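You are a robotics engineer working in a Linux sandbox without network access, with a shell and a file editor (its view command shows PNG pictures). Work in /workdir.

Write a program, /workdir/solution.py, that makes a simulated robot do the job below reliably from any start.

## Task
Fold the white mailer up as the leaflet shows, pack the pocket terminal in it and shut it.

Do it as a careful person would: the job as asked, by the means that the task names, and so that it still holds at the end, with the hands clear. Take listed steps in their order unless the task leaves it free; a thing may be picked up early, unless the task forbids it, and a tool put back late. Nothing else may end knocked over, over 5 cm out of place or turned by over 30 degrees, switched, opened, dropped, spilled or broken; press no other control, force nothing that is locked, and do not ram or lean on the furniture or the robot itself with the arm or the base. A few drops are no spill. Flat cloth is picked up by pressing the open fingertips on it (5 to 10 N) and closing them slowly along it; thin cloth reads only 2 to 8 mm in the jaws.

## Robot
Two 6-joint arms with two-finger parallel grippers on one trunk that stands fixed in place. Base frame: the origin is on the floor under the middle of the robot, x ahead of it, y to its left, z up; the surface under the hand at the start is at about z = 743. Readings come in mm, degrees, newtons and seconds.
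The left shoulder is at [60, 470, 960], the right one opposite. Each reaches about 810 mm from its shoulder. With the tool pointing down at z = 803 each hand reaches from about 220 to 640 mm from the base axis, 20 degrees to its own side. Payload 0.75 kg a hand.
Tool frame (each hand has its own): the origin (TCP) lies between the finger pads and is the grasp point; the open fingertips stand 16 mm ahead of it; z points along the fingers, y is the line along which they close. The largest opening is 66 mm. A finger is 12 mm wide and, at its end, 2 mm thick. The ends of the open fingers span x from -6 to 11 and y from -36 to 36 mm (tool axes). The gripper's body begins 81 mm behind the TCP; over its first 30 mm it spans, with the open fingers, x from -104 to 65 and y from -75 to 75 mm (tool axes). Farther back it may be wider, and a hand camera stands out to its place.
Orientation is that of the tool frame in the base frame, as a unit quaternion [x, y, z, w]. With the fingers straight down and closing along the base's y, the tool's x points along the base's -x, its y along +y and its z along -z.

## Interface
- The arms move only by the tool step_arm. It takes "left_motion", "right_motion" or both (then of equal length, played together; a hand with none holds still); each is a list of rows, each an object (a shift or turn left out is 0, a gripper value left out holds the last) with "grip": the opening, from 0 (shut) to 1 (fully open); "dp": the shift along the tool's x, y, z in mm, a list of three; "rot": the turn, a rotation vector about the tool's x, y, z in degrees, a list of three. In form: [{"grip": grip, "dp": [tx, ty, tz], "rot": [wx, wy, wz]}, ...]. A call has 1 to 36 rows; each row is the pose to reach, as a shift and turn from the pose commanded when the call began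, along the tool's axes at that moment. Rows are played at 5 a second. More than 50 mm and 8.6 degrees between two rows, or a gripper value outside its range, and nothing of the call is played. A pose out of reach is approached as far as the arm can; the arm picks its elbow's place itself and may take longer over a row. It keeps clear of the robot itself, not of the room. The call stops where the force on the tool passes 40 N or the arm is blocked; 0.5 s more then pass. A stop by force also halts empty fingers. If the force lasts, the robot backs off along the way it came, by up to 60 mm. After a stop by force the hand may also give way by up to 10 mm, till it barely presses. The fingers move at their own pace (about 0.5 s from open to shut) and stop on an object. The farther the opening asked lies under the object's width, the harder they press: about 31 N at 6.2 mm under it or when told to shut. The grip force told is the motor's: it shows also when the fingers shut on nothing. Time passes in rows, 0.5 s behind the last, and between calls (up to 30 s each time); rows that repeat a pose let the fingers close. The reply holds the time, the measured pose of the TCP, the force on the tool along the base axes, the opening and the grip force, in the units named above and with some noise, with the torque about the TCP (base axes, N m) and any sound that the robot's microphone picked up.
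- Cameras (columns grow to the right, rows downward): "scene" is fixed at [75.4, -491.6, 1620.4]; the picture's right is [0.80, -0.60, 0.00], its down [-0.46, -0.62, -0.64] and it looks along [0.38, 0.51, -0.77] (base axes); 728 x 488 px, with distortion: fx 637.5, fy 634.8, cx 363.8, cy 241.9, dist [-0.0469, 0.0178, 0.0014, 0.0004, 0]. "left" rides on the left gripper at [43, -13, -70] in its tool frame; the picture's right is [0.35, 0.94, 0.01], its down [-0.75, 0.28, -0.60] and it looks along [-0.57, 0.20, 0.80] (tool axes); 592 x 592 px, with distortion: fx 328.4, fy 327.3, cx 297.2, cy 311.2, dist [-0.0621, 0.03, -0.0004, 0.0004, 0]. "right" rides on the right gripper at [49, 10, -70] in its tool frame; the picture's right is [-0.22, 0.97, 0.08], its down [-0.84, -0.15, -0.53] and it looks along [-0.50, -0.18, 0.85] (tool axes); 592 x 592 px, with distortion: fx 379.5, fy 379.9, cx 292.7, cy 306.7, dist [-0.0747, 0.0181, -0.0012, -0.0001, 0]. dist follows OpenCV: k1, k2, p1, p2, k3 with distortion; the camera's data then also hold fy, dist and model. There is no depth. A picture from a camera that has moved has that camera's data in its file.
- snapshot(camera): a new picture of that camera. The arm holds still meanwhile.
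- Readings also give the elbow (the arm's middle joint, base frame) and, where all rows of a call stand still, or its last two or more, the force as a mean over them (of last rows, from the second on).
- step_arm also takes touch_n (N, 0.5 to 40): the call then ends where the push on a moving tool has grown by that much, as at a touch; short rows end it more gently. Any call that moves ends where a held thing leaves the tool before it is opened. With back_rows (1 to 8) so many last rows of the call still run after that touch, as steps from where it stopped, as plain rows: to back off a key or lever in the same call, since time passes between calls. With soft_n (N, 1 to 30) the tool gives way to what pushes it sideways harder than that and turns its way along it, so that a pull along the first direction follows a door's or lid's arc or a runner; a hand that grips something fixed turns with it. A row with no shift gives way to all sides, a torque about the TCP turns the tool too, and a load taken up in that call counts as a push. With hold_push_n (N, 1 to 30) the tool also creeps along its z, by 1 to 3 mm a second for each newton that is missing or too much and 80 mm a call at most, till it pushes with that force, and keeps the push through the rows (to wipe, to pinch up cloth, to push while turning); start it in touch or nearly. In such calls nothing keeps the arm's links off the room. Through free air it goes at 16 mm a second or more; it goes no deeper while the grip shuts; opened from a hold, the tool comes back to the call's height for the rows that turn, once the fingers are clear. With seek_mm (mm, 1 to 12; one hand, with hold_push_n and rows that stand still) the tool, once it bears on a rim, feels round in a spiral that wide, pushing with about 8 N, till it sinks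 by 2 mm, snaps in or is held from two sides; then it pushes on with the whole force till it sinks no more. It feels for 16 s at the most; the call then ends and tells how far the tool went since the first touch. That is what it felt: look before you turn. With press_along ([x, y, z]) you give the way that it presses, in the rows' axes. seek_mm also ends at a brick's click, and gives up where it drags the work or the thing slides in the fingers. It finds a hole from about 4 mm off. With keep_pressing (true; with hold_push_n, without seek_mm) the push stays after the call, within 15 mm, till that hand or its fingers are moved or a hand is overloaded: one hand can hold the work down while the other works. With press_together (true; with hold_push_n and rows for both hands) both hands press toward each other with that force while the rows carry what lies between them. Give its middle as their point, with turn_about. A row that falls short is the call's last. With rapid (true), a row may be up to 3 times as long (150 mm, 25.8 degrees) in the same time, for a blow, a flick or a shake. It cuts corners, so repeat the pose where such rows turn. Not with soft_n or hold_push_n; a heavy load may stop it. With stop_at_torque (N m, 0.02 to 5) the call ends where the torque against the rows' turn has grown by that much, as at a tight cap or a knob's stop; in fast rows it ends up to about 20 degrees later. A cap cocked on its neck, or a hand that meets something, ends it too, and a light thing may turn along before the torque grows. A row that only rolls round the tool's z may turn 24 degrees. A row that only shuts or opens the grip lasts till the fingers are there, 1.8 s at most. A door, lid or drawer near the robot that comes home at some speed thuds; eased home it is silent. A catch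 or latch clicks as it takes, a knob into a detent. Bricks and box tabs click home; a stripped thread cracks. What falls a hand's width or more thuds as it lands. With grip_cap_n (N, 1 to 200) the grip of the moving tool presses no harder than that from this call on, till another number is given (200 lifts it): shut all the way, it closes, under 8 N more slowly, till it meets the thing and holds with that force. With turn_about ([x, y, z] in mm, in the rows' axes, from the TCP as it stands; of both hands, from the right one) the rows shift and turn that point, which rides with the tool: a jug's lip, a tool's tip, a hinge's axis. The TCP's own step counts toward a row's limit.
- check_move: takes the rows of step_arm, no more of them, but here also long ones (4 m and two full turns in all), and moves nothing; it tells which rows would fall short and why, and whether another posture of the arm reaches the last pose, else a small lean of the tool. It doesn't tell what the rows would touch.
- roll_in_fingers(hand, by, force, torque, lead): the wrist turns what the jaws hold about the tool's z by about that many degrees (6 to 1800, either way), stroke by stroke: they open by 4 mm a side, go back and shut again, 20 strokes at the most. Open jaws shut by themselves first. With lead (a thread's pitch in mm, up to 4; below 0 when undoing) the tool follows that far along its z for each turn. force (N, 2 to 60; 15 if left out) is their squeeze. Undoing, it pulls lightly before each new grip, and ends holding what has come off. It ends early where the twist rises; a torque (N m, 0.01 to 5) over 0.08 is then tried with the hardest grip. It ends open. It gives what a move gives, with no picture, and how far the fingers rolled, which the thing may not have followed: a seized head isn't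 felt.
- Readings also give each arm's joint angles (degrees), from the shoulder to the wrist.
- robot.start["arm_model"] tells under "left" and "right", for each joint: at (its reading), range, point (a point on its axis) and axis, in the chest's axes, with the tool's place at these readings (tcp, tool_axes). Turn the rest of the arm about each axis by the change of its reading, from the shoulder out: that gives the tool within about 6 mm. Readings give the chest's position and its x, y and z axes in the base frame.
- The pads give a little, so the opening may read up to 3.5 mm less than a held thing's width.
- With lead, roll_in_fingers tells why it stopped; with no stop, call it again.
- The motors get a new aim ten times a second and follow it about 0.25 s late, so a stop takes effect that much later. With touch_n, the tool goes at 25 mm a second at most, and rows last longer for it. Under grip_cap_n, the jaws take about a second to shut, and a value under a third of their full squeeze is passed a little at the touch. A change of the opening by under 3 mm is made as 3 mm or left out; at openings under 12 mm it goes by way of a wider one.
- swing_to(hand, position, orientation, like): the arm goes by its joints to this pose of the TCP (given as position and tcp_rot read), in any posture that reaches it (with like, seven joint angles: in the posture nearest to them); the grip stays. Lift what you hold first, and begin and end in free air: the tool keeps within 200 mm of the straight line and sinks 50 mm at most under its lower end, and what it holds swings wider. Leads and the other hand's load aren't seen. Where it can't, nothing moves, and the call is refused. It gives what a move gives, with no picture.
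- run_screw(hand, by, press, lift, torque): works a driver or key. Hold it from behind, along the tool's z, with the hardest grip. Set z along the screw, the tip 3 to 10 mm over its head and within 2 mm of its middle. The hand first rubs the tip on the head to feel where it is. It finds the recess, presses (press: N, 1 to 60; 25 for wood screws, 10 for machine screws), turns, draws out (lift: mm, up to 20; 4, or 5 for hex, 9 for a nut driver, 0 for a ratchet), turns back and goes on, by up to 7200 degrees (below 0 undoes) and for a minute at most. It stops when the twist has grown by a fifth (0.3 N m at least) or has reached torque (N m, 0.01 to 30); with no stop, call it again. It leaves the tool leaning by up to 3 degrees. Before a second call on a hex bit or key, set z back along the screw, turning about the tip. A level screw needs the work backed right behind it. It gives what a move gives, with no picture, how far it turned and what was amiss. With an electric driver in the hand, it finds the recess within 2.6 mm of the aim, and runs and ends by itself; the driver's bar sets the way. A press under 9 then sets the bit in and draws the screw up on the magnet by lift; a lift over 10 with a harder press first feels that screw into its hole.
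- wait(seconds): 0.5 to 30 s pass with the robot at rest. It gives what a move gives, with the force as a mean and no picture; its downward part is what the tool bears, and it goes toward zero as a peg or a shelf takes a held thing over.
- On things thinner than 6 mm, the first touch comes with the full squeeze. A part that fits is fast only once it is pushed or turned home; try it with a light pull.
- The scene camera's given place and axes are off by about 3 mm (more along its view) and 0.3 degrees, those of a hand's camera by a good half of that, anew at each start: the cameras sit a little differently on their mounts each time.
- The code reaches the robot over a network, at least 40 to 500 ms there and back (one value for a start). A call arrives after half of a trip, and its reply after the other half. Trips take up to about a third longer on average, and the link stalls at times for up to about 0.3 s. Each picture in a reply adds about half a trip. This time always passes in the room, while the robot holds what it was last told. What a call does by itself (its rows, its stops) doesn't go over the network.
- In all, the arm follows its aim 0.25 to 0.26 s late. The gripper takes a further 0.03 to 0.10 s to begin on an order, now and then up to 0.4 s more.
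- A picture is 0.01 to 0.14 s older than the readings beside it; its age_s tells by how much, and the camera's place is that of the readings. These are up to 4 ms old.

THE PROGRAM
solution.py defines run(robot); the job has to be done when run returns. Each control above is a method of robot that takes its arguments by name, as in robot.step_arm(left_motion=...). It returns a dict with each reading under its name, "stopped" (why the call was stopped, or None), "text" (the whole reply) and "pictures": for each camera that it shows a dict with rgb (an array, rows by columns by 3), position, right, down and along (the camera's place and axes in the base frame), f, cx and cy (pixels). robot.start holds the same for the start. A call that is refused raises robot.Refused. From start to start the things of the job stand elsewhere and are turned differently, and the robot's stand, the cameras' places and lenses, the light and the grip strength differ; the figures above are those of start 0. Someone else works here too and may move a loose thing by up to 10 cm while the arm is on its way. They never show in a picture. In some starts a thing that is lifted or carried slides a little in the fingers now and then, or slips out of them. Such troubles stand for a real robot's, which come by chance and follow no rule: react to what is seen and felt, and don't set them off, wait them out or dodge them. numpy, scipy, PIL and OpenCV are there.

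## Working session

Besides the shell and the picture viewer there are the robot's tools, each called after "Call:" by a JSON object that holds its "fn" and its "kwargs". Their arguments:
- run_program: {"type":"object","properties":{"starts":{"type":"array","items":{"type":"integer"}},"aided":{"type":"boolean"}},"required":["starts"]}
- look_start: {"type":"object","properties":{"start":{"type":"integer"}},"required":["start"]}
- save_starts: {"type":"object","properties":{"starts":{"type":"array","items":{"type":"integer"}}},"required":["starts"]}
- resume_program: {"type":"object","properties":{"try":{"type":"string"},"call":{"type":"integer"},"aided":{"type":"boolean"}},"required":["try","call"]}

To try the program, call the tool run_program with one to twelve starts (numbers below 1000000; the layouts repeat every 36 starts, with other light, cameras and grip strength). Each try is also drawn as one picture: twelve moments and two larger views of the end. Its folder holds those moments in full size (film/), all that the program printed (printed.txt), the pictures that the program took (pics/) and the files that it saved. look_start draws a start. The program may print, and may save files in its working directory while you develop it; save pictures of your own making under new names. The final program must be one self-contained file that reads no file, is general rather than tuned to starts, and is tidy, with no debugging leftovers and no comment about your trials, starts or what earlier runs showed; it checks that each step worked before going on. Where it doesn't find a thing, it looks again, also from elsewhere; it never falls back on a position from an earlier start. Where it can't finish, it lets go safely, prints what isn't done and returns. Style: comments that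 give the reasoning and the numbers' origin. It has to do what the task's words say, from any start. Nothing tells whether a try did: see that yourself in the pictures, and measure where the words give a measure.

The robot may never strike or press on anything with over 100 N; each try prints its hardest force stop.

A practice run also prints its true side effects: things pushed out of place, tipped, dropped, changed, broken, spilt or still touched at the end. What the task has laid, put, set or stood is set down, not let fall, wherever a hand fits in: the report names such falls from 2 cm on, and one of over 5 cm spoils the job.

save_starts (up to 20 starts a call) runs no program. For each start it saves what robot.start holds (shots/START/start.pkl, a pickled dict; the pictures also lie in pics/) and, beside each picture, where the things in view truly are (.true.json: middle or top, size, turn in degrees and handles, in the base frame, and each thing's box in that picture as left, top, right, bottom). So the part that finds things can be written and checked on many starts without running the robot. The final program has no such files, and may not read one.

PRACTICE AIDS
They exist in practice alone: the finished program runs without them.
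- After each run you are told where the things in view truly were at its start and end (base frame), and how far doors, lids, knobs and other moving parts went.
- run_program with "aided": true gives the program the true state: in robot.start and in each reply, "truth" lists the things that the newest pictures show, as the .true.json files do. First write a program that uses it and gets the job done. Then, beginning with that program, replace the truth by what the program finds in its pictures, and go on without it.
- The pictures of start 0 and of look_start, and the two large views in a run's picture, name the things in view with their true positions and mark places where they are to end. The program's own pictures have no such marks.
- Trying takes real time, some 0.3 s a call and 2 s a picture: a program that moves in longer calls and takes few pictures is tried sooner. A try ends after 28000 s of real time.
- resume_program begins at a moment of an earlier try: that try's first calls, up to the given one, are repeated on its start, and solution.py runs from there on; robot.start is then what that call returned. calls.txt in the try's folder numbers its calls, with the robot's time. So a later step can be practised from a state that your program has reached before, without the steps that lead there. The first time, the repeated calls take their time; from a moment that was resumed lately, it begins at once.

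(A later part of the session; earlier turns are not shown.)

View /workdir/runs/091_start304/film.png

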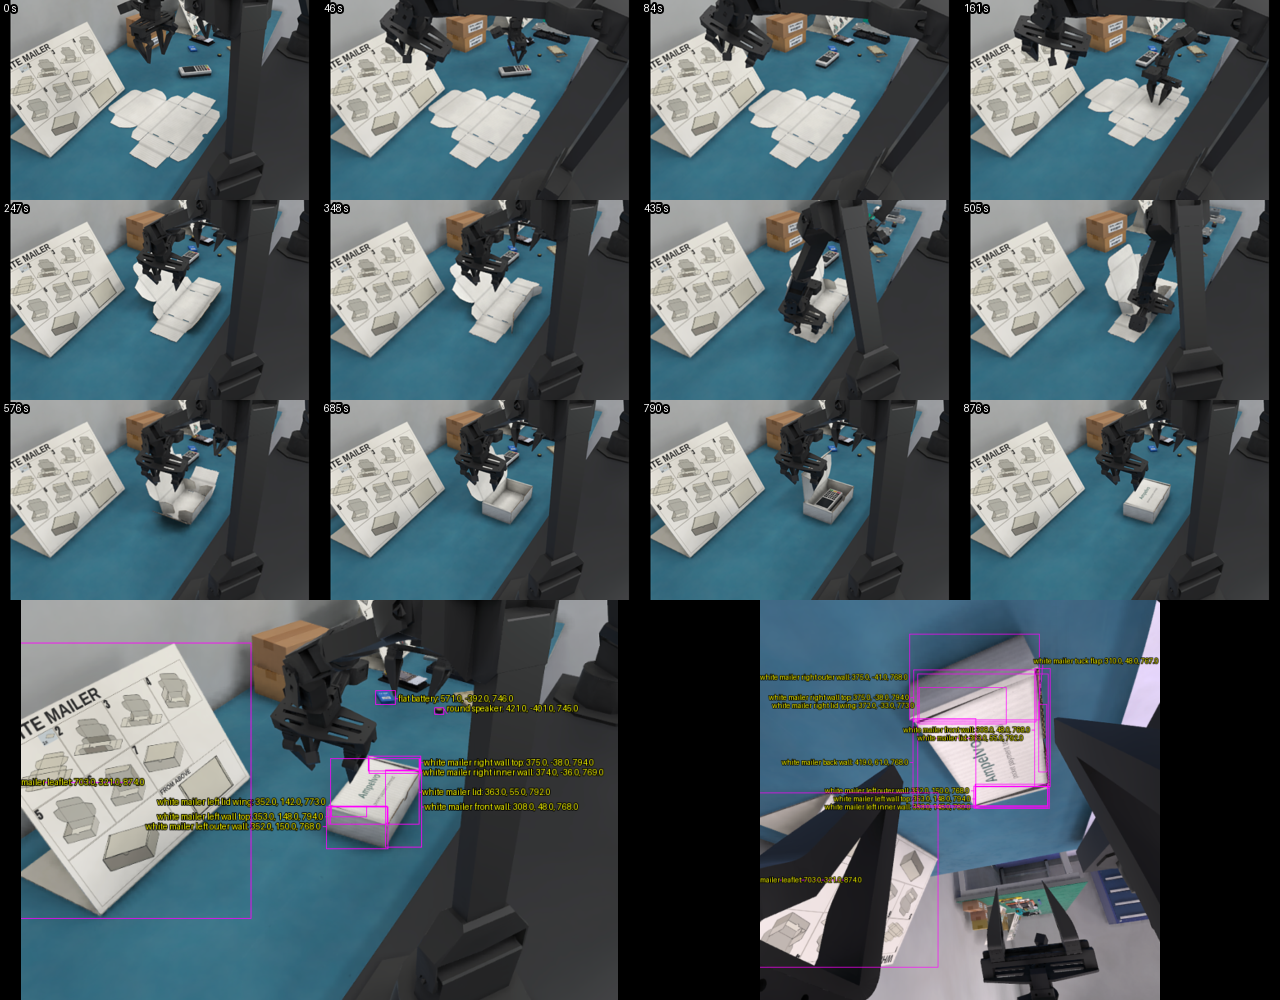

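Call:
{"fn": "run_program", "kwargs": {"starts": [306,307,308,309,310,311,312,313]}}

```text
start 306: the program ran to its end; ended at 874 s after 394 calls; force stops 0; side effects: none; picture: runs/092_start306/film.png
truly, at the start (base frame, mm): white mailer middle [276.0, 90.0, 733.0], turned -95.0 degrees; pocket terminal middle [385.0, -209.0, 745.0], turned 168.0 degrees; white mailer inside top [280.0, 90.0, 734.0], turned -95.0 degrees; white mailer right back ear middle [347.0, -34.0, 733.0], turned to 0.0 degrees (shut 90.0, open 0.0); white mailer right inner wall middle [262.0, -87.0, 733.0], turned to 0.0 degrees (shut 90.0, open 0.0); white mailer right wall top middle [264.0, -59.0, 733.0], turned to 0.0 degrees (shut 90.0, open 0.0); white mailer right outer wall middle [266.0, -31.0, 733.0], turned to 0.0 degrees (shut 90.0, open 0.0); white mailer right lid wing middle [432.0, -29.0, 733.0], turned to 0.0 degrees (shut 90.0, open 0.0); white mailer back wall middle [358.0, 84.0, 733.0], turned to -0.0 degrees (shut 90.0, open 0.0); white mailer left back ear middle [366.0, 201.0, 733.0], turned to 0.0 degrees (shut 90.0, open 0.0); white mailer left outer wall middle [286.0, 212.0, 733.0], turned to 0.0 degrees (shut 90.0, open 0.0); white mailer right front ear middle [187.0, -21.0, 733.0], turned to -0.0 degrees (shut 90.0, open 0.0); white mailer left wall top middle [288.0, 240.0, 733.0], turned to 0.0 degrees (shut 90.0, open 0.0); white mailer lid middle [439.0, 77.0, 733.0], turned to -0.0 degrees (shut 90.0, open 0.0); white mailer front wall middle [195.0, 97.0, 733.0], turned to 0.0 degrees (shut 90.0, open 0.0); white mailer left lid wing middle [449.0, 183.0, 733.0], turned to 0.0 degrees (shut 90.0, open 0.0)
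truly, at the end (base frame, mm): white mailer right wall top middle [370.0, -31.0, 785.0], turned to 88.0 degrees (shut 90.0, open 0.0); white mailer left wall top middle [356.0, 156.0, 785.0], turned to 88.0 degrees (shut 90.0, open 0.0); white mailer right lid wing middle [368.0, -25.0, 763.0], turned to 87.9 degrees (shut 90.0, open 0.0); white mailer left lid wing middle [355.0, 151.0, 763.0], turned to 87.8 degrees (shut 90.0, open 0.0); white mailer right outer wall middle [370.0, -33.0, 759.0], turned to 89.5 degrees (shut 90.0, open 0.0); white mailer left outer wall middle [356.0, 158.0, 759.0], turned to 89.5 degrees (shut 90.0, open 0.0); white mailer right inner wall middle [369.0, -28.0, 760.0], turned to 92.1 degrees (shut 90.0, open 0.0); white mailer left inner wall middle [356.0, 154.0, 760.0], turned to 92.1 degrees (shut 90.0, open 0.0); white mailer lid middle [363.0, 63.0, 783.0], turned to 90.9 degrees (shut 90.0, open 0.0); white mailer back wall middle [418.0, 67.0, 759.0], turned to 91.3 degrees (shut 90.0, open 0.0); white mailer front wall middle [307.0, 59.0, 759.0], turned to 89.1 degrees (shut 90.0, open 0.0); white mailer tuck flap middle [309.0, 59.0, 758.0], turned to 88.7 degrees (shut 90.0, open 0.0); mailer leaflet middle [683.0, 41.0, 865.0], turned -96.0 degrees
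truly, parts that move: white mailer right back ear turns from 90 (shut) to 0 (open) degrees: 0 at the start, -10 to 165.4 on the way, 89.5 at the end; white mailer right inner wall turns from 90 (shut) to 0 (open) degrees: 0 at the start, 0 to 103.8 on the way, 92.1 at the end; white mailer right wall top turns from 90 (shut) to 0 (open) degrees: 0 at the start, -0.6 to 102.3 on the way, 88 at the end; white mailer right outer wall turns from 90 (shut) to 0 (open) degrees: 0 at the start, 0 to 90.5 on the way, 89.5 at the end; white mailer right lid wing turns from 90 (shut) to 0 (open) degrees: 0 at the start, 0 to 122.1 on the way, 87.9 at the end; white mailer back wall turns from 90 (shut) to 0 (open) degrees: -0 at the start, -0 to 145.3 on the way, 91.3 at the end; white mailer left back ear turns from 90 (shut) to 0 (open) degrees: 0 at the start, -11.7 to 165.8 on the way, 89.5 at the end; white mailer left outer wall turns from 90 (shut) to 0 (open) degrees: 0 at the start, 0 to 90.5 on the way, 89.5 at the end
bringing the blank between the hands: the left arm has no posture for the push
Done: the terminal is in the folded mailer, and its lid is shut.

start 307: the program ran to its end; ended at 870 s after 423 calls; force stops 0; side effects: none; picture: runs/092_start307/film.png
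truly, at the start (base frame, mm): white mailer middle [296.0, 256.0, 731.0], turned -91.0 degrees; pocket terminal middle [368.0, -71.0, 744.0], turned 140.0 degrees; white mailer inside top [300.0, 256.0, 732.0], turned -91.0 degrees; white mailer right inner wall middle [293.0, 78.0, 731.0], turned to 0.0 degrees (shut 90.0, open 0.0); white mailer right wall top middle [293.0, 106.0, 731.0], turned to 0.0 degrees (shut 90.0, open 0.0); white mailer right outer wall middle [294.0, 134.0, 731.0], turned to 0.0 degrees (shut 90.0, open 0.0); white mailer right front ear middle [214.0, 140.0, 731.0], turned to -0.0 degrees (shut 90.0, open 0.0); white mailer right back ear middle [374.0, 137.0, 731.0], turned to 0.0 degrees (shut 90.0, open 0.0); white mailer left back ear middle [379.0, 373.0, 731.0], turned to 0.0 degrees (shut 90.0, open 0.0); white mailer right lid wing middle [459.0, 146.0, 731.0], turned to 0.0 degrees (shut 90.0, open 0.0); white mailer left wall top middle [300.0, 407.0, 731.0], turned to 0.0 degrees (shut 90.0, open 0.0); white mailer left outer wall middle [299.0, 378.0, 731.0], turned to 0.0 degrees (shut 90.0, open 0.0); white mailer left inner wall middle [300.0, 434.0, 731.0], turned to 0.0 degrees (shut 90.0, open 0.0); white mailer left lid wing middle [464.0, 360.0, 731.0], turned to 0.0 degrees (shut 90.0, open 0.0); white mailer back wall middle [379.0, 255.0, 731.0], turned to -0.0 degrees (shut 90.0, open 0.0); white mailer front wall middle [215.0, 258.0, 731.0], turned to 0.0 degrees (shut 90.0, open 0.0)
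truly, at the end (base frame, mm): white mailer right wall top middle [356.0, -30.0, 783.0], turned to 89.5 degrees (shut 90.0, open 0.0); white mailer left wall top middle [340.0, 157.0, 784.0], turned to 87.9 degrees (shut 90.0, open 0.0); white mailer right lid wing middle [354.0, -24.0, 762.0], turned to 88.8 degrees (shut 90.0, open 0.0); white mailer right outer wall middle [356.0, -32.0, 758.0], turned to 89.5 degrees (shut 90.0, open 0.0); white mailer right inner wall middle [356.0, -27.0, 758.0], turned to 89.7 degrees (shut 90.0, open 0.0); white mailer left lid wing middle [339.0, 151.0, 762.0], turned to 87.8 degrees (shut 90.0, open 0.0); white mailer left outer wall middle [340.0, 159.0, 758.0], turned to 89.5 degrees (shut 90.0, open 0.0); white mailer left inner wall middle [341.0, 154.0, 758.0], turned to 92.2 degrees (shut 90.0, open 0.0); white mailer lid middle [348.0, 63.0, 781.0], turned to 90.9 degrees (shut 90.0, open 0.0); white mailer back wall middle [403.0, 68.0, 757.0], turned to 91.3 degrees (shut 90.0, open 0.0); white mailer front wall middle [292.0, 59.0, 757.0], turned to 89.2 degrees (shut 90.0, open 0.0); white mailer tuck flap middle [294.0, 59.0, 756.0], turned to 88.6 degrees (shut 90.0, open 0.0); round speaker middle [330.0, -359.0, 735.0], turned -139.0 degrees; flat battery middle [454.0, -380.0, 736.0], turned -127.0 degrees; mailer leaflet middle [697.0, 255.0, 863.0], turned -88.0 degrees; stripe reader middle [317.0, -408.0, 735.0], turned -122.0 degrees
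truly, parts that move: white mailer right inner wall turns from 90 (shut) to 0 (open) degrees: 0 at the start, 0 to 105.9 on the way, 89.7 at the end; white mailer right wall top turns from 90 (shut) to 0 (open) degrees: 0 at the start, -0.5 to 102.9 on the way, 89.5 at the end; white mailer right outer wall turns from 90 (shut) to 0 (open) degrees: 0 at the start, 0 to 90.5 on the way, 89.5 at the end; white mailer right front ear turns from 90 (shut) to 0 (open) degrees: -0 at the start, -42.2 to 171.9 on the way, 89.5 at the end; white mailer right back ear turns from 90 (shut) to 0 (open) degrees: 0 at the start, -10.3 to 160.4 on the way, 89.5 at the end; white mailer left back ear turns from 90 (shut) to 0 (open) degrees: 0 at the start, -12 to 159.4 on the way, 89.5 at the end; white mailer right lid wing turns from 90 (shut) to 0 (open) degrees: 0 at the start, 0 to 120.2 on the way, 88.8 at the end; white mailer left wall top turns from 90 (shut) to 0 (open) degrees: 0 at the start, -0.3 to 100.8 on the way, 87.9 at the end
raising the long walls: something is in the way of the right hand
Done: the terminal is in the folded mailer, and its lid is shut.

start 308: the program ran to its end; ended at 809 s after 377 calls; force stops 0; side effects: none; picture: runs/092_start308/film.png
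truly, at the start (base frame, mm): white mailer middle [340.0, 124.0, 750.0], turned -87.0 degrees; pocket terminal middle [526.0, -317.0, 762.0], turned -94.0 degrees; white mailer inside top [344.0, 124.0, 751.0], turned -87.0 degrees; white mailer back wall middle [422.0, 128.0, 750.0], turned to -0.0 degrees (shut 90.0, open 0.0); white mailer left back ear middle [414.0, 245.0, 750.0], turned to 0.0 degrees (shut 90.0, open 0.0); white mailer left outer wall middle [334.0, 245.0, 750.0], turned to 0.0 degrees (shut 90.0, open 0.0); white mailer left wall top middle [332.0, 274.0, 750.0], turned to 0.0 degrees (shut 90.0, open 0.0); white mailer front wall middle [258.0, 119.0, 750.0], turned to 0.0 degrees (shut 90.0, open 0.0); white mailer lid middle [503.0, 132.0, 750.0], turned to -0.0 degrees (shut 90.0, open 0.0); white mailer left inner wall middle [331.0, 301.0, 750.0], turned to 0.0 degrees (shut 90.0, open 0.0); white mailer left lid wing middle [499.0, 239.0, 750.0], turned to 0.0 degrees (shut 90.0, open 0.0); white mailer left front ear middle [254.0, 237.0, 750.0], turned to -0.0 degrees (shut 90.0, open 0.0); white mailer right back ear middle [426.0, 10.0, 750.0], turned to 0.0 degrees (shut 90.0, open 0.0); white mailer right outer wall middle [346.0, 2.0, 750.0], turned to 0.0 degrees (shut 90.0, open 0.0); white mailer right lid wing middle [510.0, 25.0, 750.0], turned to 0.0 degrees (shut 90.0, open 0.0); white mailer right wall top middle [348.0, -27.0, 750.0], turned to 0.0 degrees (shut 90.0, open 0.0)
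truly, at the end (base frame, mm): white mailer left wall top middle [357.0, 155.0, 802.0], turned to 88.1 degrees (shut 90.0, open 0.0); white mailer right wall top middle [359.0, -33.0, 802.0], turned to 89.0 degrees (shut 90.0, open 0.0); white mailer left lid wing middle [356.0, 149.0, 780.0], turned to 87.9 degrees (shut 90.0, open 0.0); white mailer right lid wing middle [357.0, -27.0, 780.0], turned to 88.1 degrees (shut 90.0, open 0.0); white mailer left outer wall middle [357.0, 157.0, 776.0], turned to 89.5 degrees (shut 90.0, open 0.0); white mailer right outer wall middle [359.0, -35.0, 776.0], turned to 89.5 degrees (shut 90.0, open 0.0); white mailer left inner wall middle [357.0, 152.0, 776.0], turned to 92.0 degrees (shut 90.0, open 0.0); white mailer right inner wall middle [358.0, -30.0, 776.0], turned to 90.9 degrees (shut 90.0, open 0.0); white mailer lid middle [358.0, 61.0, 799.0], turned to 91.2 degrees (shut 90.0, open 0.0); white mailer back wall middle [413.0, 62.0, 776.0], turned to 91.0 degrees (shut 90.0, open 0.0); white mailer front wall middle [301.0, 60.0, 775.0], turned to 89.3 degrees (shut 90.0, open 0.0); white mailer tuck flap middle [303.0, 60.0, 774.0], turned to 88.3 degrees (shut 90.0, open 0.0); mailer leaflet middle [728.0, 182.0, 881.0], turned -85.0 degrees; stripe reader middle [412.0, -488.0, 753.0], turned -123.0 degrees; flat battery middle [540.0, -462.0, 754.0], turned -83.0 degrees
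truly, parts that move: white mailer back wall turns from 90 (shut) to 0 (open) degrees: -0 at the start, -0 to 145.4 on the way, 91 at the end; white mailer left back ear turns from 90 (shut) to 0 (open) degrees: 0 at the start, -12.1 to 160.6 on the way, 89.5 at the end; white mailer left outer wall turns from 90 (shut) to 0 (open) degrees: 0 at the start, 0 to 90.5 on the way, 89.5 at the end; white mailer left wall top turns from 90 (shut) to 0 (open) degrees: 0 at the start, -0.5 to 101.6 on the way, 88.1 at the end; white mailer front wall turns from 90 (shut) to 0 (open) degrees: 0 at the start, 0 to 153.7 on the way, 89.3 at the end; white mailer lid turns from 90 (shut) to 0 (open) degrees: -0 at the start, -26.8 to 91.2 on the way, 91.2 at the end; white mailer left inner wall turns from 90 (shut) to 0 (open) degrees: 0 at the start, 0 to 103.7 on the way, 92 at the end; white mailer left lid wing turns from 90 (shut) to 0 (open) degrees: 0 at the start, -1.3 to 122.7 on the way, 87.9 at the end
Done: the terminal is in the folded mailer, and its lid is shut.

start 309: the program ran to its end; ended at 1004 s after 404 calls; force stops 0; side effects: none; picture: runs/092_start309/film.png
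truly, at the start (base frame, mm): white mailer middle [329.0, 51.0, 740.0], turned -108.0 degrees; pocket terminal middle [445.0, -104.0, 755.0], turned -81.0 degrees; white mailer inside top [333.0, 50.0, 741.0], turned -108.0 degrees; white mailer right back ear middle [370.0, -86.0, 740.0], turned to -0.0 degrees (shut 90.0, open 0.0); white mailer right lid wing middle [454.0, -101.0, 740.0], turned to -0.0 degrees (shut 90.0, open 0.0); white mailer right inner wall middle [275.0, -119.0, 740.0], turned to -0.0 degrees (shut 90.0, open 0.0); white mailer left wall top middle [375.0, 194.0, 740.0], turned to -0.0 degrees (shut 90.0, open 0.0); white mailer right wall top middle [284.0, -93.0, 740.0], turned to -0.0 degrees (shut 90.0, open 0.0); white mailer left outer wall middle [366.0, 167.0, 740.0], turned to -0.0 degrees (shut 90.0, open 0.0); white mailer left inner wall middle [383.0, 221.0, 740.0], turned to -0.0 degrees (shut 90.0, open 0.0); white mailer right outer wall middle [292.0, -66.0, 740.0], turned to 0.0 degrees (shut 90.0, open 0.0); white mailer left front ear middle [288.0, 187.0, 740.0], turned to -0.0 degrees (shut 90.0, open 0.0); white mailer left back ear middle [441.0, 139.0, 740.0], turned to 0.0 degrees (shut 90.0, open 0.0); white mailer back wall middle [407.0, 26.0, 740.0], turned to -0.0 degrees (shut 90.0, open 0.0); white mailer lid middle [485.0, 2.0, 740.0], turned to 0.0 degrees (shut 90.0, open 0.0); white mailer front wall middle [251.0, 75.0, 740.0], turned to -0.0 degrees (shut 90.0, open 0.0)
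truly, at the end (base frame, mm): white mailer right wall top middle [366.0, -39.0, 792.0], turned to 90.9 degrees (shut 90.0, open 0.0); white mailer left wall top middle [348.0, 148.0, 792.0], turned to 91.0 degrees (shut 90.0, open 0.0); white mailer right lid wing middle [364.0, -33.0, 771.0], turned to 88.0 degrees (shut 90.0, open 0.0); white mailer right outer wall middle [367.0, -41.0, 766.0], turned to 89.5 degrees (shut 90.0, open 0.0); white mailer right inner wall middle [366.0, -36.0, 767.0], turned to 89.1 degrees (shut 90.0, open 0.0); white mailer left lid wing middle [347.0, 142.0, 771.0], turned to 87.9 degrees (shut 90.0, open 0.0); white mailer left outer wall middle [348.0, 150.0, 766.0], turned to 89.5 degrees (shut 90.0, open 0.0); white mailer left inner wall middle [348.0, 145.0, 767.0], turned to 89.1 degrees (shut 90.0, open 0.0); white mailer lid middle [357.0, 54.0, 790.0], turned to 90.7 degrees (shut 90.0, open 0.0); white mailer back wall middle [412.0, 60.0, 766.0], turned to 91.4 degrees (shut 90.0, open 0.0); white mailer front wall middle [301.0, 49.0, 766.0], turned to 89.0 degrees (shut 90.0, open 0.0); white mailer tuck flap middle [303.0, 49.0, 765.0], turned to 88.8 degrees (shut 90.0, open 0.0); round speaker middle [442.0, -466.0, 743.0], turned -64.0 degrees; mailer leaflet middle [765.0, 54.0, 872.0], turned -86.0 degrees
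truly, parts that move: white mailer right back ear turns from 90 (shut) to 0 (open) degrees: -0 at the start, -11 to 166.1 on the way, 89.5 at the end; white mailer right lid wing turns from 90 (shut) to 0 (open) degrees: -0 at the start, -0 to 123.2 on the way, 88 at the end; white mailer right inner wall turns from 90 (shut) to 0 (open) degrees: -0 at the start, -0 to 107.6 on the way, 89.1 at the end; white mailer left wall top turns from 90 (shut) to 0 (open) degrees: -0 at the start, -0.5 to 102.2 on the way, 91 at the end; white mailer right wall top turns from 90 (shut) to 0 (open) degrees: -0 at the start, -0.5 to 102.6 on the way, 90.9 at the end; white mailer left outer wall turns from 90 (shut) to 0 (open) degrees: -0 at the start, -0 to 90.5 on the way, 89.5 at the end; white mailer left inner wall turns from 90 (shut) to 0 (open) degrees: -0 at the start, -0 to 108.1 on the way, 89.1 at the end; white mailer right outer wall turns from 90 (shut) to 0 (open) degrees: 0 at the start, 0 to 90.5 on the way, 89.5 at the end
Done: the terminal is in the folded mailer, and its lid is shut.

start 310: the program ran to its end; ended at 1016 s after 424 calls; force stops 0; side effects: none; picture: runs/092_start310/film.png
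truly, at the start (base frame, mm): white mailer middle [392.0, 195.0, 734.0], turned -63.0 degrees; pocket terminal middle [523.0, -139.0, 746.0], turned 106.0 degrees; white mailer inside top [396.0, 197.0, 735.0], turned -63.0 degrees; aerial frame middle [382.0, -514.0, 738.0], turned -51.0 degrees; lower shell middle [527.0, -629.0, 746.0], turned -69.0 degrees; white mailer left wall top middle [323.0, 328.0, 734.0], turned to 0.0 degrees (shut 90.0, open 0.0); white mailer left outer wall middle [336.0, 303.0, 734.0], turned to 0.0 degrees (shut 90.0, open 0.0); white mailer left inner wall middle [311.0, 353.0, 734.0], turned to 0.0 degrees (shut 90.0, open 0.0); white mailer left back ear middle [410.0, 336.0, 734.0], turned to 0.0 degrees (shut 90.0, open 0.0); tested board middle [563.0, -485.0, 752.0], turned -87.0 degrees; stripe reader middle [372.0, -411.0, 737.0], turned -102.0 degrees; white mailer left front ear middle [267.0, 263.0, 734.0], turned to -0.0 degrees (shut 90.0, open 0.0); board rest middle [563.0, -485.0, 739.0], turned -87.0 degrees; white mailer left lid wing middle [490.0, 365.0, 734.0], turned to 0.0 degrees (shut 90.0, open 0.0); white mailer back wall middle [465.0, 232.0, 734.0], turned to -0.0 degrees (shut 90.0, open 0.0); white mailer front wall middle [320.0, 157.0, 734.0], turned to 0.0 degrees (shut 90.0, open 0.0)
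truly, at the end (base frame, mm): white mailer right wall top middle [368.0, -37.0, 786.0], turned to 87.7 degrees (shut 90.0, open 0.0); white mailer left wall top middle [354.0, 150.0, 786.0], turned to 87.6 degrees (shut 90.0, open 0.0); white mailer right lid wing middle [367.0, -32.0, 764.0], turned to 88.0 degrees (shut 90.0, open 0.0); white mailer right outer wall middle [369.0, -40.0, 760.0], turned to 89.5 degrees (shut 90.0, open 0.0); white mailer right inner wall middle [368.0, -35.0, 760.0], turned to 92.3 degrees (shut 90.0, open 0.0); white mailer left lid wing middle [353.0, 144.0, 764.0], turned to 88.0 degrees (shut 90.0, open 0.0); white mailer left outer wall middle [353.0, 152.0, 760.0], turned to 89.5 degrees (shut 90.0, open 0.0); white mailer left inner wall middle [354.0, 147.0, 760.0], turned to 92.5 degrees (shut 90.0, open 0.0); white mailer lid middle [361.0, 56.0, 784.0], turned to 91.4 degrees (shut 90.0, open 0.0); white mailer back wall middle [417.0, 61.0, 760.0], turned to 90.8 degrees (shut 90.0, open 0.0); white mailer front wall middle [305.0, 52.0, 759.0], turned to 89.4 degrees (shut 90.0, open 0.0); white mailer tuck flap middle [307.0, 52.0, 758.0], turned to 88.1 degrees (shut 90.0, open 0.0); round speaker middle [482.0, -382.0, 737.0], turned -78.0 degrees; stripe reader middle [372.0, -411.0, 737.0], turned -102.0 degrees; flat battery middle [600.0, -374.0, 737.0], turned -62.0 degrees; mailer leaflet middle [793.0, 156.0, 865.0], turned -85.0 degrees
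truly, parts that move: white mailer left wall top turns from 90 (shut) to 0 (open) degrees: 0 at the start, -0.3 to 93.6 on the way, 87.6 at the end; white mailer left outer wall turns from 90 (shut) to 0 (open) degrees: 0 at the start, 0 to 90.5 on the way, 89.5 at the end; white mailer left inner wall turns from 90 (shut) to 0 (open) degrees: 0 at the start, 0 to 107.3 on the way, 92.5 at the end; white mailer left back ear turns from 90 (shut) to 0 (open) degrees: 0 at the start, -12.8 to 161.3 on the way, 89.5 at the end; white mailer left front ear turns from 90 (shut) to 0 (open) degrees: -0 at the start, -47.3 to 165.1 on the way, 89.5 at the end; white mailer left lid wing turns from 90 (shut) to 0 (open) degrees: 0 at the start, -1.3 to 118.5 on the way, 88 at the end; white mailer back wall turns from 90 (shut) to 0 (open) degrees: -0 at the start, -0 to 145.8 on the way, 90.8 at the end; white mailer front wall turns from 90 (shut) to 0 (open) degrees: 0 at the start, 0 to 154.6 on the way, 89.4 at the end
putting the terminal aside: something is in the way of the right hand
Done: the terminal is in the folded mailer, and its lid is shut.

start 311: the program ran to its end; ended at 832 s after 411 calls; force stops 0; side effects: none; picture: runs/092_start311/film.png
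truly, at the start (base frame, mm): white mailer middle [339.0, 168.0, 739.0], turned -97.0 degrees; pocket terminal middle [457.0, -158.0, 752.0], turned 91.0 degrees; white mailer inside top [343.0, 167.0, 740.0], turned -97.0 degrees; white mailer right inner wall middle [316.0, -9.0, 739.0], turned to 0.0 degrees (shut 90.0, open 0.0); white mailer left outer wall middle [354.0, 289.0, 739.0], turned to 0.0 degrees (shut 90.0, open 0.0); white mailer back wall middle [420.0, 157.0, 739.0], turned to -0.0 degrees (shut 90.0, open 0.0); white mailer right wall top middle [319.0, 19.0, 739.0], turned to 0.0 degrees (shut 90.0, open 0.0); white mailer left back ear middle [434.0, 274.0, 739.0], turned to 0.0 degrees (shut 90.0, open 0.0); white mailer left wall top middle [358.0, 317.0, 739.0], turned to 0.0 degrees (shut 90.0, open 0.0); white mailer front wall middle [258.0, 178.0, 739.0], turned to 0.0 degrees (shut 90.0, open 0.0); white mailer left front ear middle [274.0, 295.0, 739.0], turned to -0.0 degrees (shut 90.0, open 0.0); white mailer right outer wall middle [323.0, 47.0, 739.0], turned to 0.0 degrees (shut 90.0, open 0.0); white mailer right back ear middle [403.0, 41.0, 739.0], turned to 0.0 degrees (shut 90.0, open 0.0); white mailer left inner wall middle [362.0, 344.0, 739.0], turned to 0.0 degrees (shut 90.0, open 0.0); white mailer lid middle [500.0, 147.0, 739.0], turned to -0.0 degrees (shut 90.0, open 0.0); white mailer left lid wing middle [516.0, 252.0, 739.0], turned to 0.0 degrees (shut 90.0, open 0.0)
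truly, at the end (base frame, mm): white mailer right wall top middle [373.0, -37.0, 791.0], turned to 87.9 degrees (shut 90.0, open 0.0); white mailer left wall top middle [358.0, 150.0, 791.0], turned to 87.8 degrees (shut 90.0, open 0.0); white mailer right lid wing middle [371.0, -32.0, 770.0], turned to 88.4 degrees (shut 90.0, open 0.0); white mailer left lid wing middle [357.0, 144.0, 770.0], turned to 87.9 degrees (shut 90.0, open 0.0); white mailer right outer wall middle [374.0, -40.0, 765.0], turned to 89.5 degrees (shut 90.0, open 0.0); white mailer left outer wall middle [358.0, 152.0, 765.0], turned to 89.5 degrees (shut 90.0, open 0.0); white mailer right inner wall middle [373.0, -35.0, 766.0], turned to 91.6 degrees (shut 90.0, open 0.0); white mailer left inner wall middle [358.0, 147.0, 766.0], turned to 92.4 degrees (shut 90.0, open 0.0); white mailer right front ear middle [342.0, -40.0, 764.0], turned to 89.5 degrees (shut 90.0, open 0.0); white mailer lid middle [366.0, 56.0, 789.0], turned to 90.7 degrees (shut 90.0, open 0.0); white mailer back wall middle [421.0, 61.0, 765.0], turned to 91.5 degrees (shut 90.0, open 0.0); white mailer front wall middle [309.0, 52.0, 765.0], turned to 89.0 degrees (shut 90.0, open 0.0); white mailer tuck flap middle [311.0, 52.0, 764.0], turned to 88.8 degrees (shut 90.0, open 0.0); mailer leaflet middle [701.0, 111.0, 871.0], turned -101.0 degrees; round speaker middle [238.0, -422.0, 743.0], turned -72.0 degrees; flat battery middle [350.0, -452.0, 744.0], turned -119.0 degrees
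truly, parts that move: white mailer right inner wall turns from 90 (shut) to 0 (open) degrees: 0 at the start, 0 to 105.8 on the way, 91.6 at the end; white mailer left outer wall turns from 90 (shut) to 0 (open) degrees: 0 at the start, 0 to 90.5 on the way, 89.5 at the end; white mailer back wall turns from 90 (shut) to 0 (open) degrees: -0 at the start, -0 to 145.9 on the way, 91.5 at the end; white mailer right wall top turns from 90 (shut) to 0 (open) degrees: 0 at the start, -0.6 to 100.5 on the way, 87.9 at the end; white mailer left back ear turns from 90 (shut) to 0 (open) degrees: 0 at the start, -13 to 162.3 on the way, 89.5 at the end; white mailer left wall top turns from 90 (shut) to 0 (open) degrees: 0 at the start, -0.3 to 99.5 on the way, 87.8 at the end; white mailer front wall turns from 90 (shut) to 0 (open) degrees: 0 at the start, 0 to 154.1 on the way, 89 at the end; white mailer left front ear turns from 90 (shut) to 0 (open) degrees: -0 at the start, -45 to 170.3 on the way, 89.5 at the end
bringing the blank between the hands: the left arm has no posture for the push
packing the terminal: the terminal is not where it was
Done: the terminal is in the folded mailer, and its lid is shut.

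start 312: the program ran to its end; ended at 904 s after 429 calls; force stops 0; side effects: none; picture: runs/092_start312/film.png
truly, at the start (base frame, mm): white mailer middle [320.0, 55.0, 746.0], turned -129.0 degrees; pocket terminal middle [376.0, -177.0, 760.0], turned -89.0 degrees; white mailer inside top [323.0, 53.0, 747.0], turned -129.0 degrees; white mailer right lid wing middle [381.0, -132.0, 746.0], turned to -0.1 degrees (shut 90.0, open 0.0); white mailer right back ear middle [308.0, -87.0, 746.0], turned to -0.0 degrees (shut 90.0, open 0.0); white mailer lid middle [446.0, -48.0, 746.0], turned to -0.0 degrees (shut 90.0, open 0.0); white mailer tuck flap middle [507.0, -97.0, 746.0], turned to 0.0 degrees (shut 90.0, open 0.0); white mailer back wall middle [383.0, 3.0, 746.0], turned to -0.0 degrees (shut 90.0, open 0.0); white mailer right outer wall middle [243.0, -40.0, 746.0], turned to -0.0 degrees (shut 90.0, open 0.0); white mailer right wall top middle [225.0, -62.0, 746.0], turned to -0.0 degrees (shut 90.0, open 0.0); white mailer right inner wall middle [207.0, -83.0, 746.0], turned to -0.0 degrees (shut 90.0, open 0.0); white mailer left front ear middle [331.0, 197.0, 746.0], turned to -0.0 degrees (shut 90.0, open 0.0); white mailer front wall middle [256.0, 107.0, 746.0], turned to 0.0 degrees (shut 90.0, open 0.0); white mailer left outer wall middle [397.0, 150.0, 746.0], turned to -0.0 degrees (shut 90.0, open 0.0); white mailer left wall top middle [414.0, 172.0, 746.0], turned to -0.0 degrees (shut 90.0, open 0.0); white mailer left inner wall middle [432.0, 193.0, 746.0], turned to -0.0 degrees (shut 90.0, open 0.0)
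truly, at the end (base frame, mm): white mailer right wall top middle [360.0, -38.0, 798.0], turned to 90.5 degrees (shut 90.0, open 0.0); white mailer left wall top middle [351.0, 149.0, 798.0], turned to 89.4 degrees (shut 90.0, open 0.0); white mailer right lid wing middle [358.0, -32.0, 777.0], turned to 87.9 degrees (shut 90.0, open 0.0); white mailer right outer wall middle [360.0, -40.0, 772.0], turned to 89.5 degrees (shut 90.0, open 0.0); white mailer left lid wing middle [350.0, 144.0, 777.0], turned to 87.8 degrees (shut 90.0, open 0.0); white mailer left outer wall middle [351.0, 152.0, 772.0], turned to 89.5 degrees (shut 90.0, open 0.0); white mailer right inner wall middle [360.0, -35.0, 773.0], turned to 89.6 degrees (shut 90.0, open 0.0); white mailer left inner wall middle [351.0, 147.0, 773.0], turned to 90.7 degrees (shut 90.0, open 0.0); white mailer lid middle [355.0, 56.0, 796.0], turned to 90.8 degrees (shut 90.0, open 0.0); white mailer back wall middle [411.0, 58.0, 772.0], turned to 91.4 degrees (shut 90.0, open 0.0); white mailer front wall middle [299.0, 53.0, 772.0], turned to 89.1 degrees (shut 90.0, open 0.0); white mailer tuck flap middle [301.0, 53.0, 771.0], turned to 88.7 degrees (shut 90.0, open 0.0); mailer leaflet middle [675.0, 52.0, 878.0], turned -90.0 degrees; flat battery middle [405.0, -427.0, 750.0], turned -127.0 degrees; stripe reader middle [246.0, -449.0, 750.0], turned -112.0 degrees; round speaker middle [376.0, -480.0, 749.0], turned -58.0 degrees
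truly, parts that move: white mailer right lid wing turns from 90 (shut) to 0 (open) degrees: -0.1 at the start, -0.1 to 119.8 on the way, 87.9 at the end; white mailer right back ear turns from 90 (shut) to 0 (open) degrees: -0 at the start, -11.5 to 164.2 on the way, 89.5 at the end; white mailer lid turns from 90 (shut) to 0 (open) degrees: -0 at the start, -27.1 to 90.8 on the way, 90.8 at the end; white mailer tuck flap turns from 90 (shut) to 0 (open) degrees: 0 at the start, 0 to 116.4 on the way, 88.7 at the end; white mailer back wall turns from 90 (shut) to 0 (open) degrees: -0 at the start, -0 to 146 on the way, 91.4 at the end; white mailer right outer wall turns from 90 (shut) to 0 (open) degrees: -0 at the start, -0 to 90.5 on the way, 89.5 at the end; white mailer right wall top turns from 90 (shut) to 0 (open) degrees: -0 at the start, -0.6 to 103 on the way, 90.5 at the end; white mailer right inner wall turns from 90 (shut) to 0 (open) degrees: -0 at the start, -0 to 108.3 on the way, 89.6 at the end
bringing the blank between the hands: the right arm has no posture for the push
bringing the blank between the hands: the right arm has no posture for the push
Done: the terminal is in the folded mailer, and its lid is shut.

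start 313: the program ran to its end; ended at 864 s after 416 calls; force stops 0; side effects: none; picture: runs/092_start313/film.png
truly, at the start (base frame, mm): white mailer middle [350.0, 199.0, 737.0], turned -73.0 degrees; pocket terminal middle [411.0, -252.0, 749.0], turned -44.0 degrees; white mailer inside top [354.0, 200.0, 738.0], turned -73.0 degrees; white mailer left outer wall middle [314.0, 316.0, 737.0], turned to 0.0 degrees (shut 90.0, open 0.0); white mailer left wall top middle [306.0, 343.0, 737.0], turned to 0.0 degrees (shut 90.0, open 0.0); white mailer left front ear middle [239.0, 288.0, 737.0], turned to -0.0 degrees (shut 90.0, open 0.0); white mailer left inner wall middle [298.0, 369.0, 737.0], turned to 0.0 degrees (shut 90.0, open 0.0); white mailer left back ear middle [392.0, 335.0, 737.0], turned to 0.0 degrees (shut 90.0, open 0.0); white mailer front wall middle [272.0, 175.0, 737.0], turned to 0.0 degrees (shut 90.0, open 0.0); white mailer right front ear middle [309.0, 63.0, 737.0], turned to -0.0 degrees (shut 90.0, open 0.0); white mailer back wall middle [429.0, 223.0, 737.0], turned to -0.0 degrees (shut 90.0, open 0.0); white mailer right inner wall middle [403.0, 29.0, 737.0], turned to 0.0 degrees (shut 90.0, open 0.0); white mailer right wall top middle [395.0, 56.0, 737.0], turned to 0.0 degrees (shut 90.0, open 0.0); white mailer right outer wall middle [387.0, 83.0, 737.0], turned to 0.0 degrees (shut 90.0, open 0.0); white mailer left lid wing middle [477.0, 350.0, 737.0], turned to 0.0 degrees (shut 90.0, open 0.0); white mailer lid middle [506.0, 247.0, 737.0], turned to -0.0 degrees (shut 90.0, open 0.0)
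truly, at the end (base frame, mm): white mailer right wall top middle [372.0, -38.0, 789.0], turned to 88.1 degrees (shut 90.0, open 0.0); white mailer left wall top middle [356.0, 149.0, 789.0], turned to 88.6 degrees (shut 90.0, open 0.0); white mailer right lid wing middle [370.0, -32.0, 767.0], turned to 88.0 degrees (shut 90.0, open 0.0); white mailer right outer wall middle [373.0, -40.0, 763.0], turned to 89.5 degrees (shut 90.0, open 0.0); white mailer right inner wall middle [372.0, -35.0, 763.0], turned to 91.9 degrees (shut 90.0, open 0.0); white mailer left lid wing middle [355.0, 144.0, 767.0], turned to 87.8 degrees (shut 90.0, open 0.0); white mailer left outer wall middle [356.0, 151.0, 763.0], turned to 89.5 degrees (shut 90.0, open 0.0); white mailer left inner wall middle [356.0, 147.0, 763.0], turned to 91.6 degrees (shut 90.0, open 0.0); white mailer lid middle [364.0, 56.0, 787.0], turned to 90.9 degrees (shut 90.0, open 0.0); white mailer back wall middle [419.0, 61.0, 763.0], turned to 91.3 degrees (shut 90.0, open 0.0); white mailer front wall middle [308.0, 51.0, 762.0], turned to 89.1 degrees (shut 90.0, open 0.0); white mailer tuck flap middle [310.0, 51.0, 761.0], turned to 88.6 degrees (shut 90.0, open 0.0); stripe reader middle [408.0, -414.0, 740.0], turned -92.0 degrees; flat battery middle [526.0, -400.0, 740.0], turned -65.0 degrees; mailer leaflet middle [760.0, 99.0, 868.0], turned -88.0 degrees; round speaker middle [480.0, -466.0, 740.0], turned -105.0 degrees
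truly, parts that move: white mailer left outer wall turns from 90 (shut) to 0 (open) degrees: 0 at the start, 0 to 90.5 on the way, 89.5 at the end; white mailer left wall top turns from 90 (shut) to 0 (open) degrees: 0 at the start, -0.2 to 100.7 on the way, 88.6 at the end; white mailer left front ear turns from 90 (shut) to 0 (open) degrees: -0 at the start, -55.8 to 169.7 on the way, 89.5 at the end; white mailer left inner wall turns from 90 (shut) to 0 (open) degrees: 0 at the start, 0 to 107.5 on the way, 91.6 at the end; white mailer left back ear turns from 90 (shut) to 0 (open) degrees: 0 at the start, -12.2 to 161.3 on the way, 89.5 at the end; white mailer front wall turns from 90 (shut) to 0 (open) degrees: 0 at the start, 0 to 156.8 on the way, 89.1 at the end; white mailer right front ear turns from 90 (shut) to 0 (open) degrees: -0 at the start, -55.8 to 172 on the way, 89.5 at the end; white mailer back wall turns from 90 (shut) to 0 (open) degrees: -0 at the start, -0 to 145.5 on the way, 91.3 at the end
Done: the terminal is in the folded mailer, and its lid is shut.
```

```bash
cd /workdir && cat > dev/ends.py <<'E'
import sys,glob,cv2,numpy as np
ims=[]
for r in sys.argv[1:]:
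    for d in sorted(glob.glob(f'/workdir/runs/{r}_start*')):
        sc=sorted(glob.glob(d+'/pics/*scene.png'))
        fs=sorted(glob.glob(d+'/film/*.png'))
        for f in (sc[-3],fs[-1]):
            im=cv2.imread(f); h,w=im.shape[:2]
            im=cv2.resize(im,(300,200),interpolation=cv2.INTER_AREA)
            cv2.putText(im,d.split('start')[-1],(3,15),0,.55,(0,0,255),2)
            ims.append(im)
while len(ims)%6: ims.append(ims[0]*0)
cv2.imwrite('/workdir/pics/ends.png',np.vstack([np.hstack(ims[i:i+6]) for i in range(0,len(ims),6)]))
E
python dev/ends.py 091 092; ls runs/092_start310/pics | wc -l; head -60 runs/092_start310/calls.txt | cut -c1-160 | tail -35
```

```text
236
26 44.0 s swing_to
27 44.4 s snapshot
28 47.9 s snapshot
29 51.3 s swing_to
30 51.7 s snapshot
31 54.5 s swing_to
32 56.0 s step_arm
33 56.5 s snapshot
34 59.0 s step_arm
35 59.4 s snapshot
36 61.9 s step_arm
37 62.3 s snapshot
38 65.4 s step_arm
39 66.9 s step_arm
40 68.3 s step_arm
41 69.7 s step_arm
42 71.2 s step_arm
43 73.8 s swing_to
44 74.1 s snapshot
45 77.3 s swing_to
46 77.6 s snapshot
47 81.0 s swing_to
48 81.4 s snapshot
49 84.5 s swing_to
50 84.9 s snapshot
51 89.6 s swing_to
52 91.2 s step_arm
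53 91.7 s snapshot
54 94.2 s step_arm
55 94.5 s snapshot
56 97.0 s step_arm
57 97.4 s snapshot
58 100.6 s step_arm
59 102.5 s step_arm
60 106.8 s step_arm
```

View /workdir/pics/ends.png

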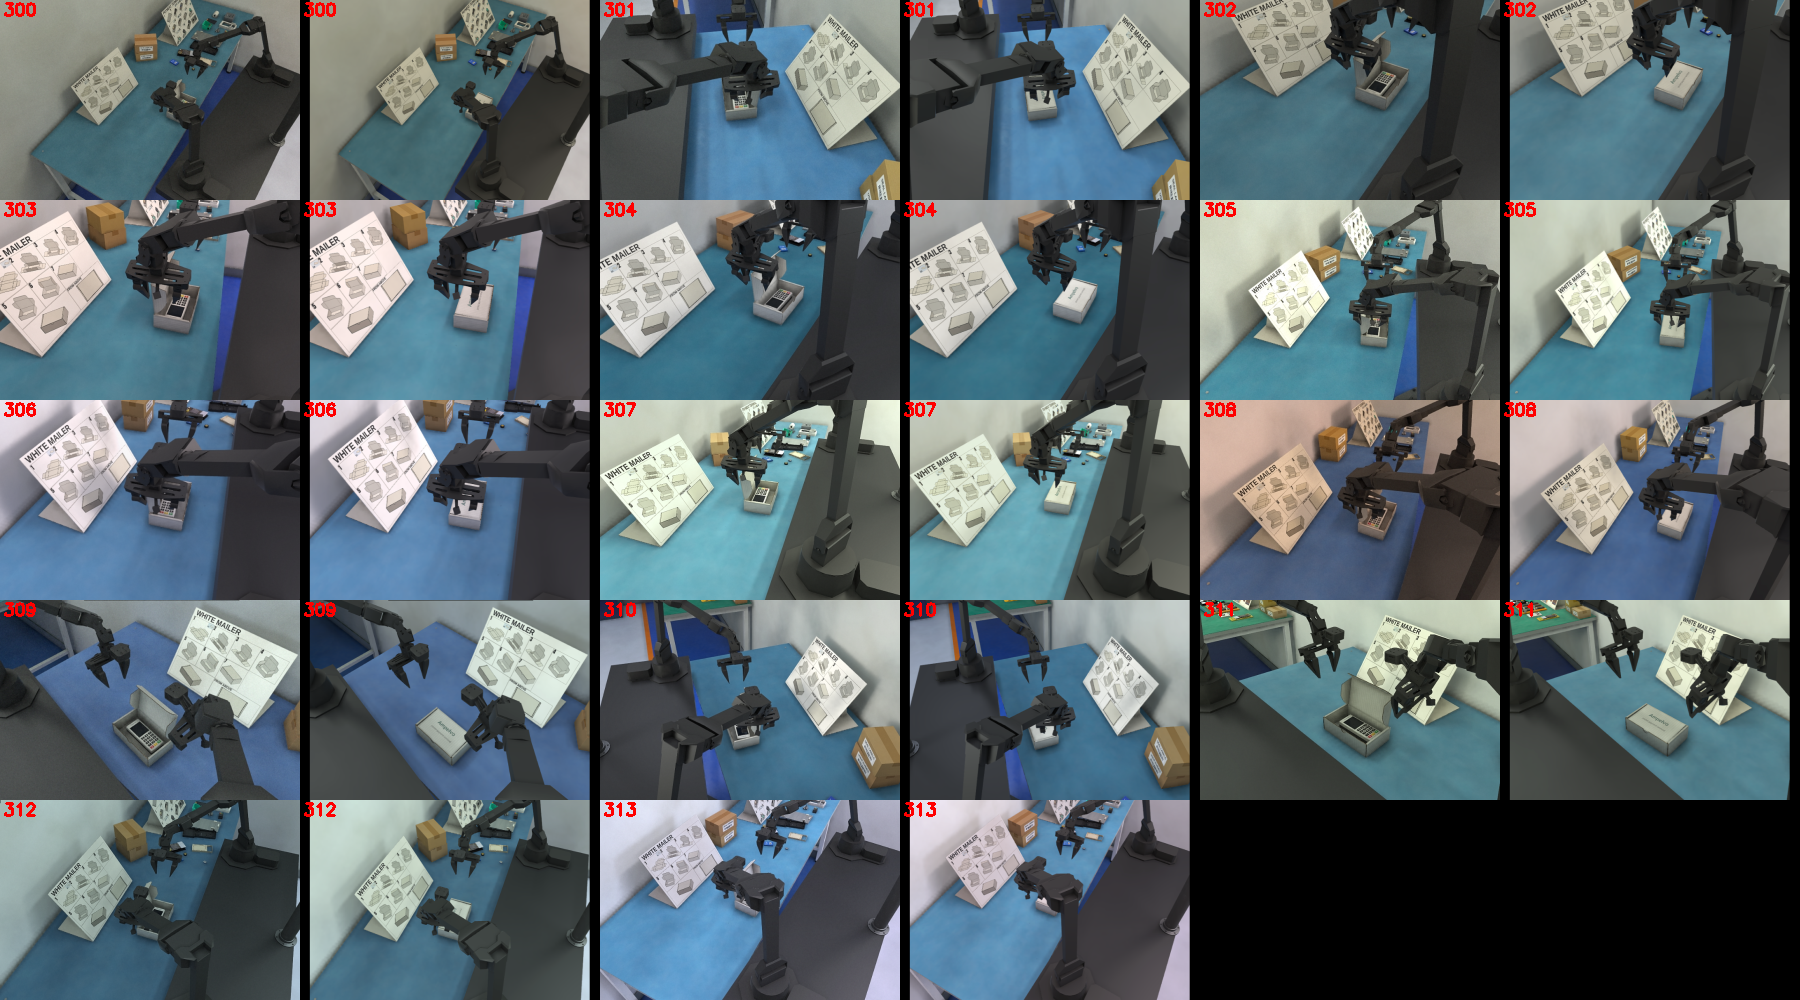

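```bash
cd /workdir && cat > dev/ends.py <<'E'
import sys,glob,cv2,numpy as np
ims=[]
for r in sys.argv[1:]:
    for d in sorted(glob.glob(f'/workdir/runs/{r}_start*')):
        sc=sorted(glob.glob(d+'/pics/*right.png'))
        for f in (sc[-3],sc[-1]):
            im=cv2.imread(f)[0:440,60:540]
            im=cv2.resize(im,(200,184),interpolation=cv2.INTER_AREA)
            cv2.putText(im,d.split('start')[-1],(3,15),0,.55,(0,0,255),2)
            ims.append(im)
while len(ims)%8: ims.append(ims[0]*0)
cv2.imwrite('/workdir/pics/ends.png',np.vstack([np.hstack(ims[i:i+8]) for i in range(0,len(ims),8)]))
E
python dev/ends.py 091 092; ls runs/092_start310/pics/*.png | head -30 | xargs -n1 basename | tr '\n' ' '; python - <<'E'
import glob,cv2,numpy as np
fs=sorted(glob.glob('/workdir/runs/092_start310/pics/*.png'))[14:26]
ims=[]
for f in fs:
    im=cv2.resize(cv2.imread(f),(296,296),interpolation=cv2.INTER_AREA); cv2.putText(im,f.split('/')[-1],(3,15),0,.5,(0,0,255),1); ims.append(im)
cv2.imwrite('/workdir/pics/m.png',np.vstack([np.hstack(ims[i:i+6]) for i in (0,6)]))
E
```

```text
000_left.png 000_right.png 000_scene.png 003_scene.png 005_right.png 007_right.png 010_left.png 012_left.png 017_right.png 020_right.png 022_right.png 026_left.png 029_left.png 031_left.png 034_scene.png 035_scene.png 037_right.png 041_right.png 043_right.png 046_right.png 055_scene.png 057_right.png 060_scene.png 062_right.png 066_right.png 068_right.png 071_right.png 082_scene.png 084_right.png 087_right.png 
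```

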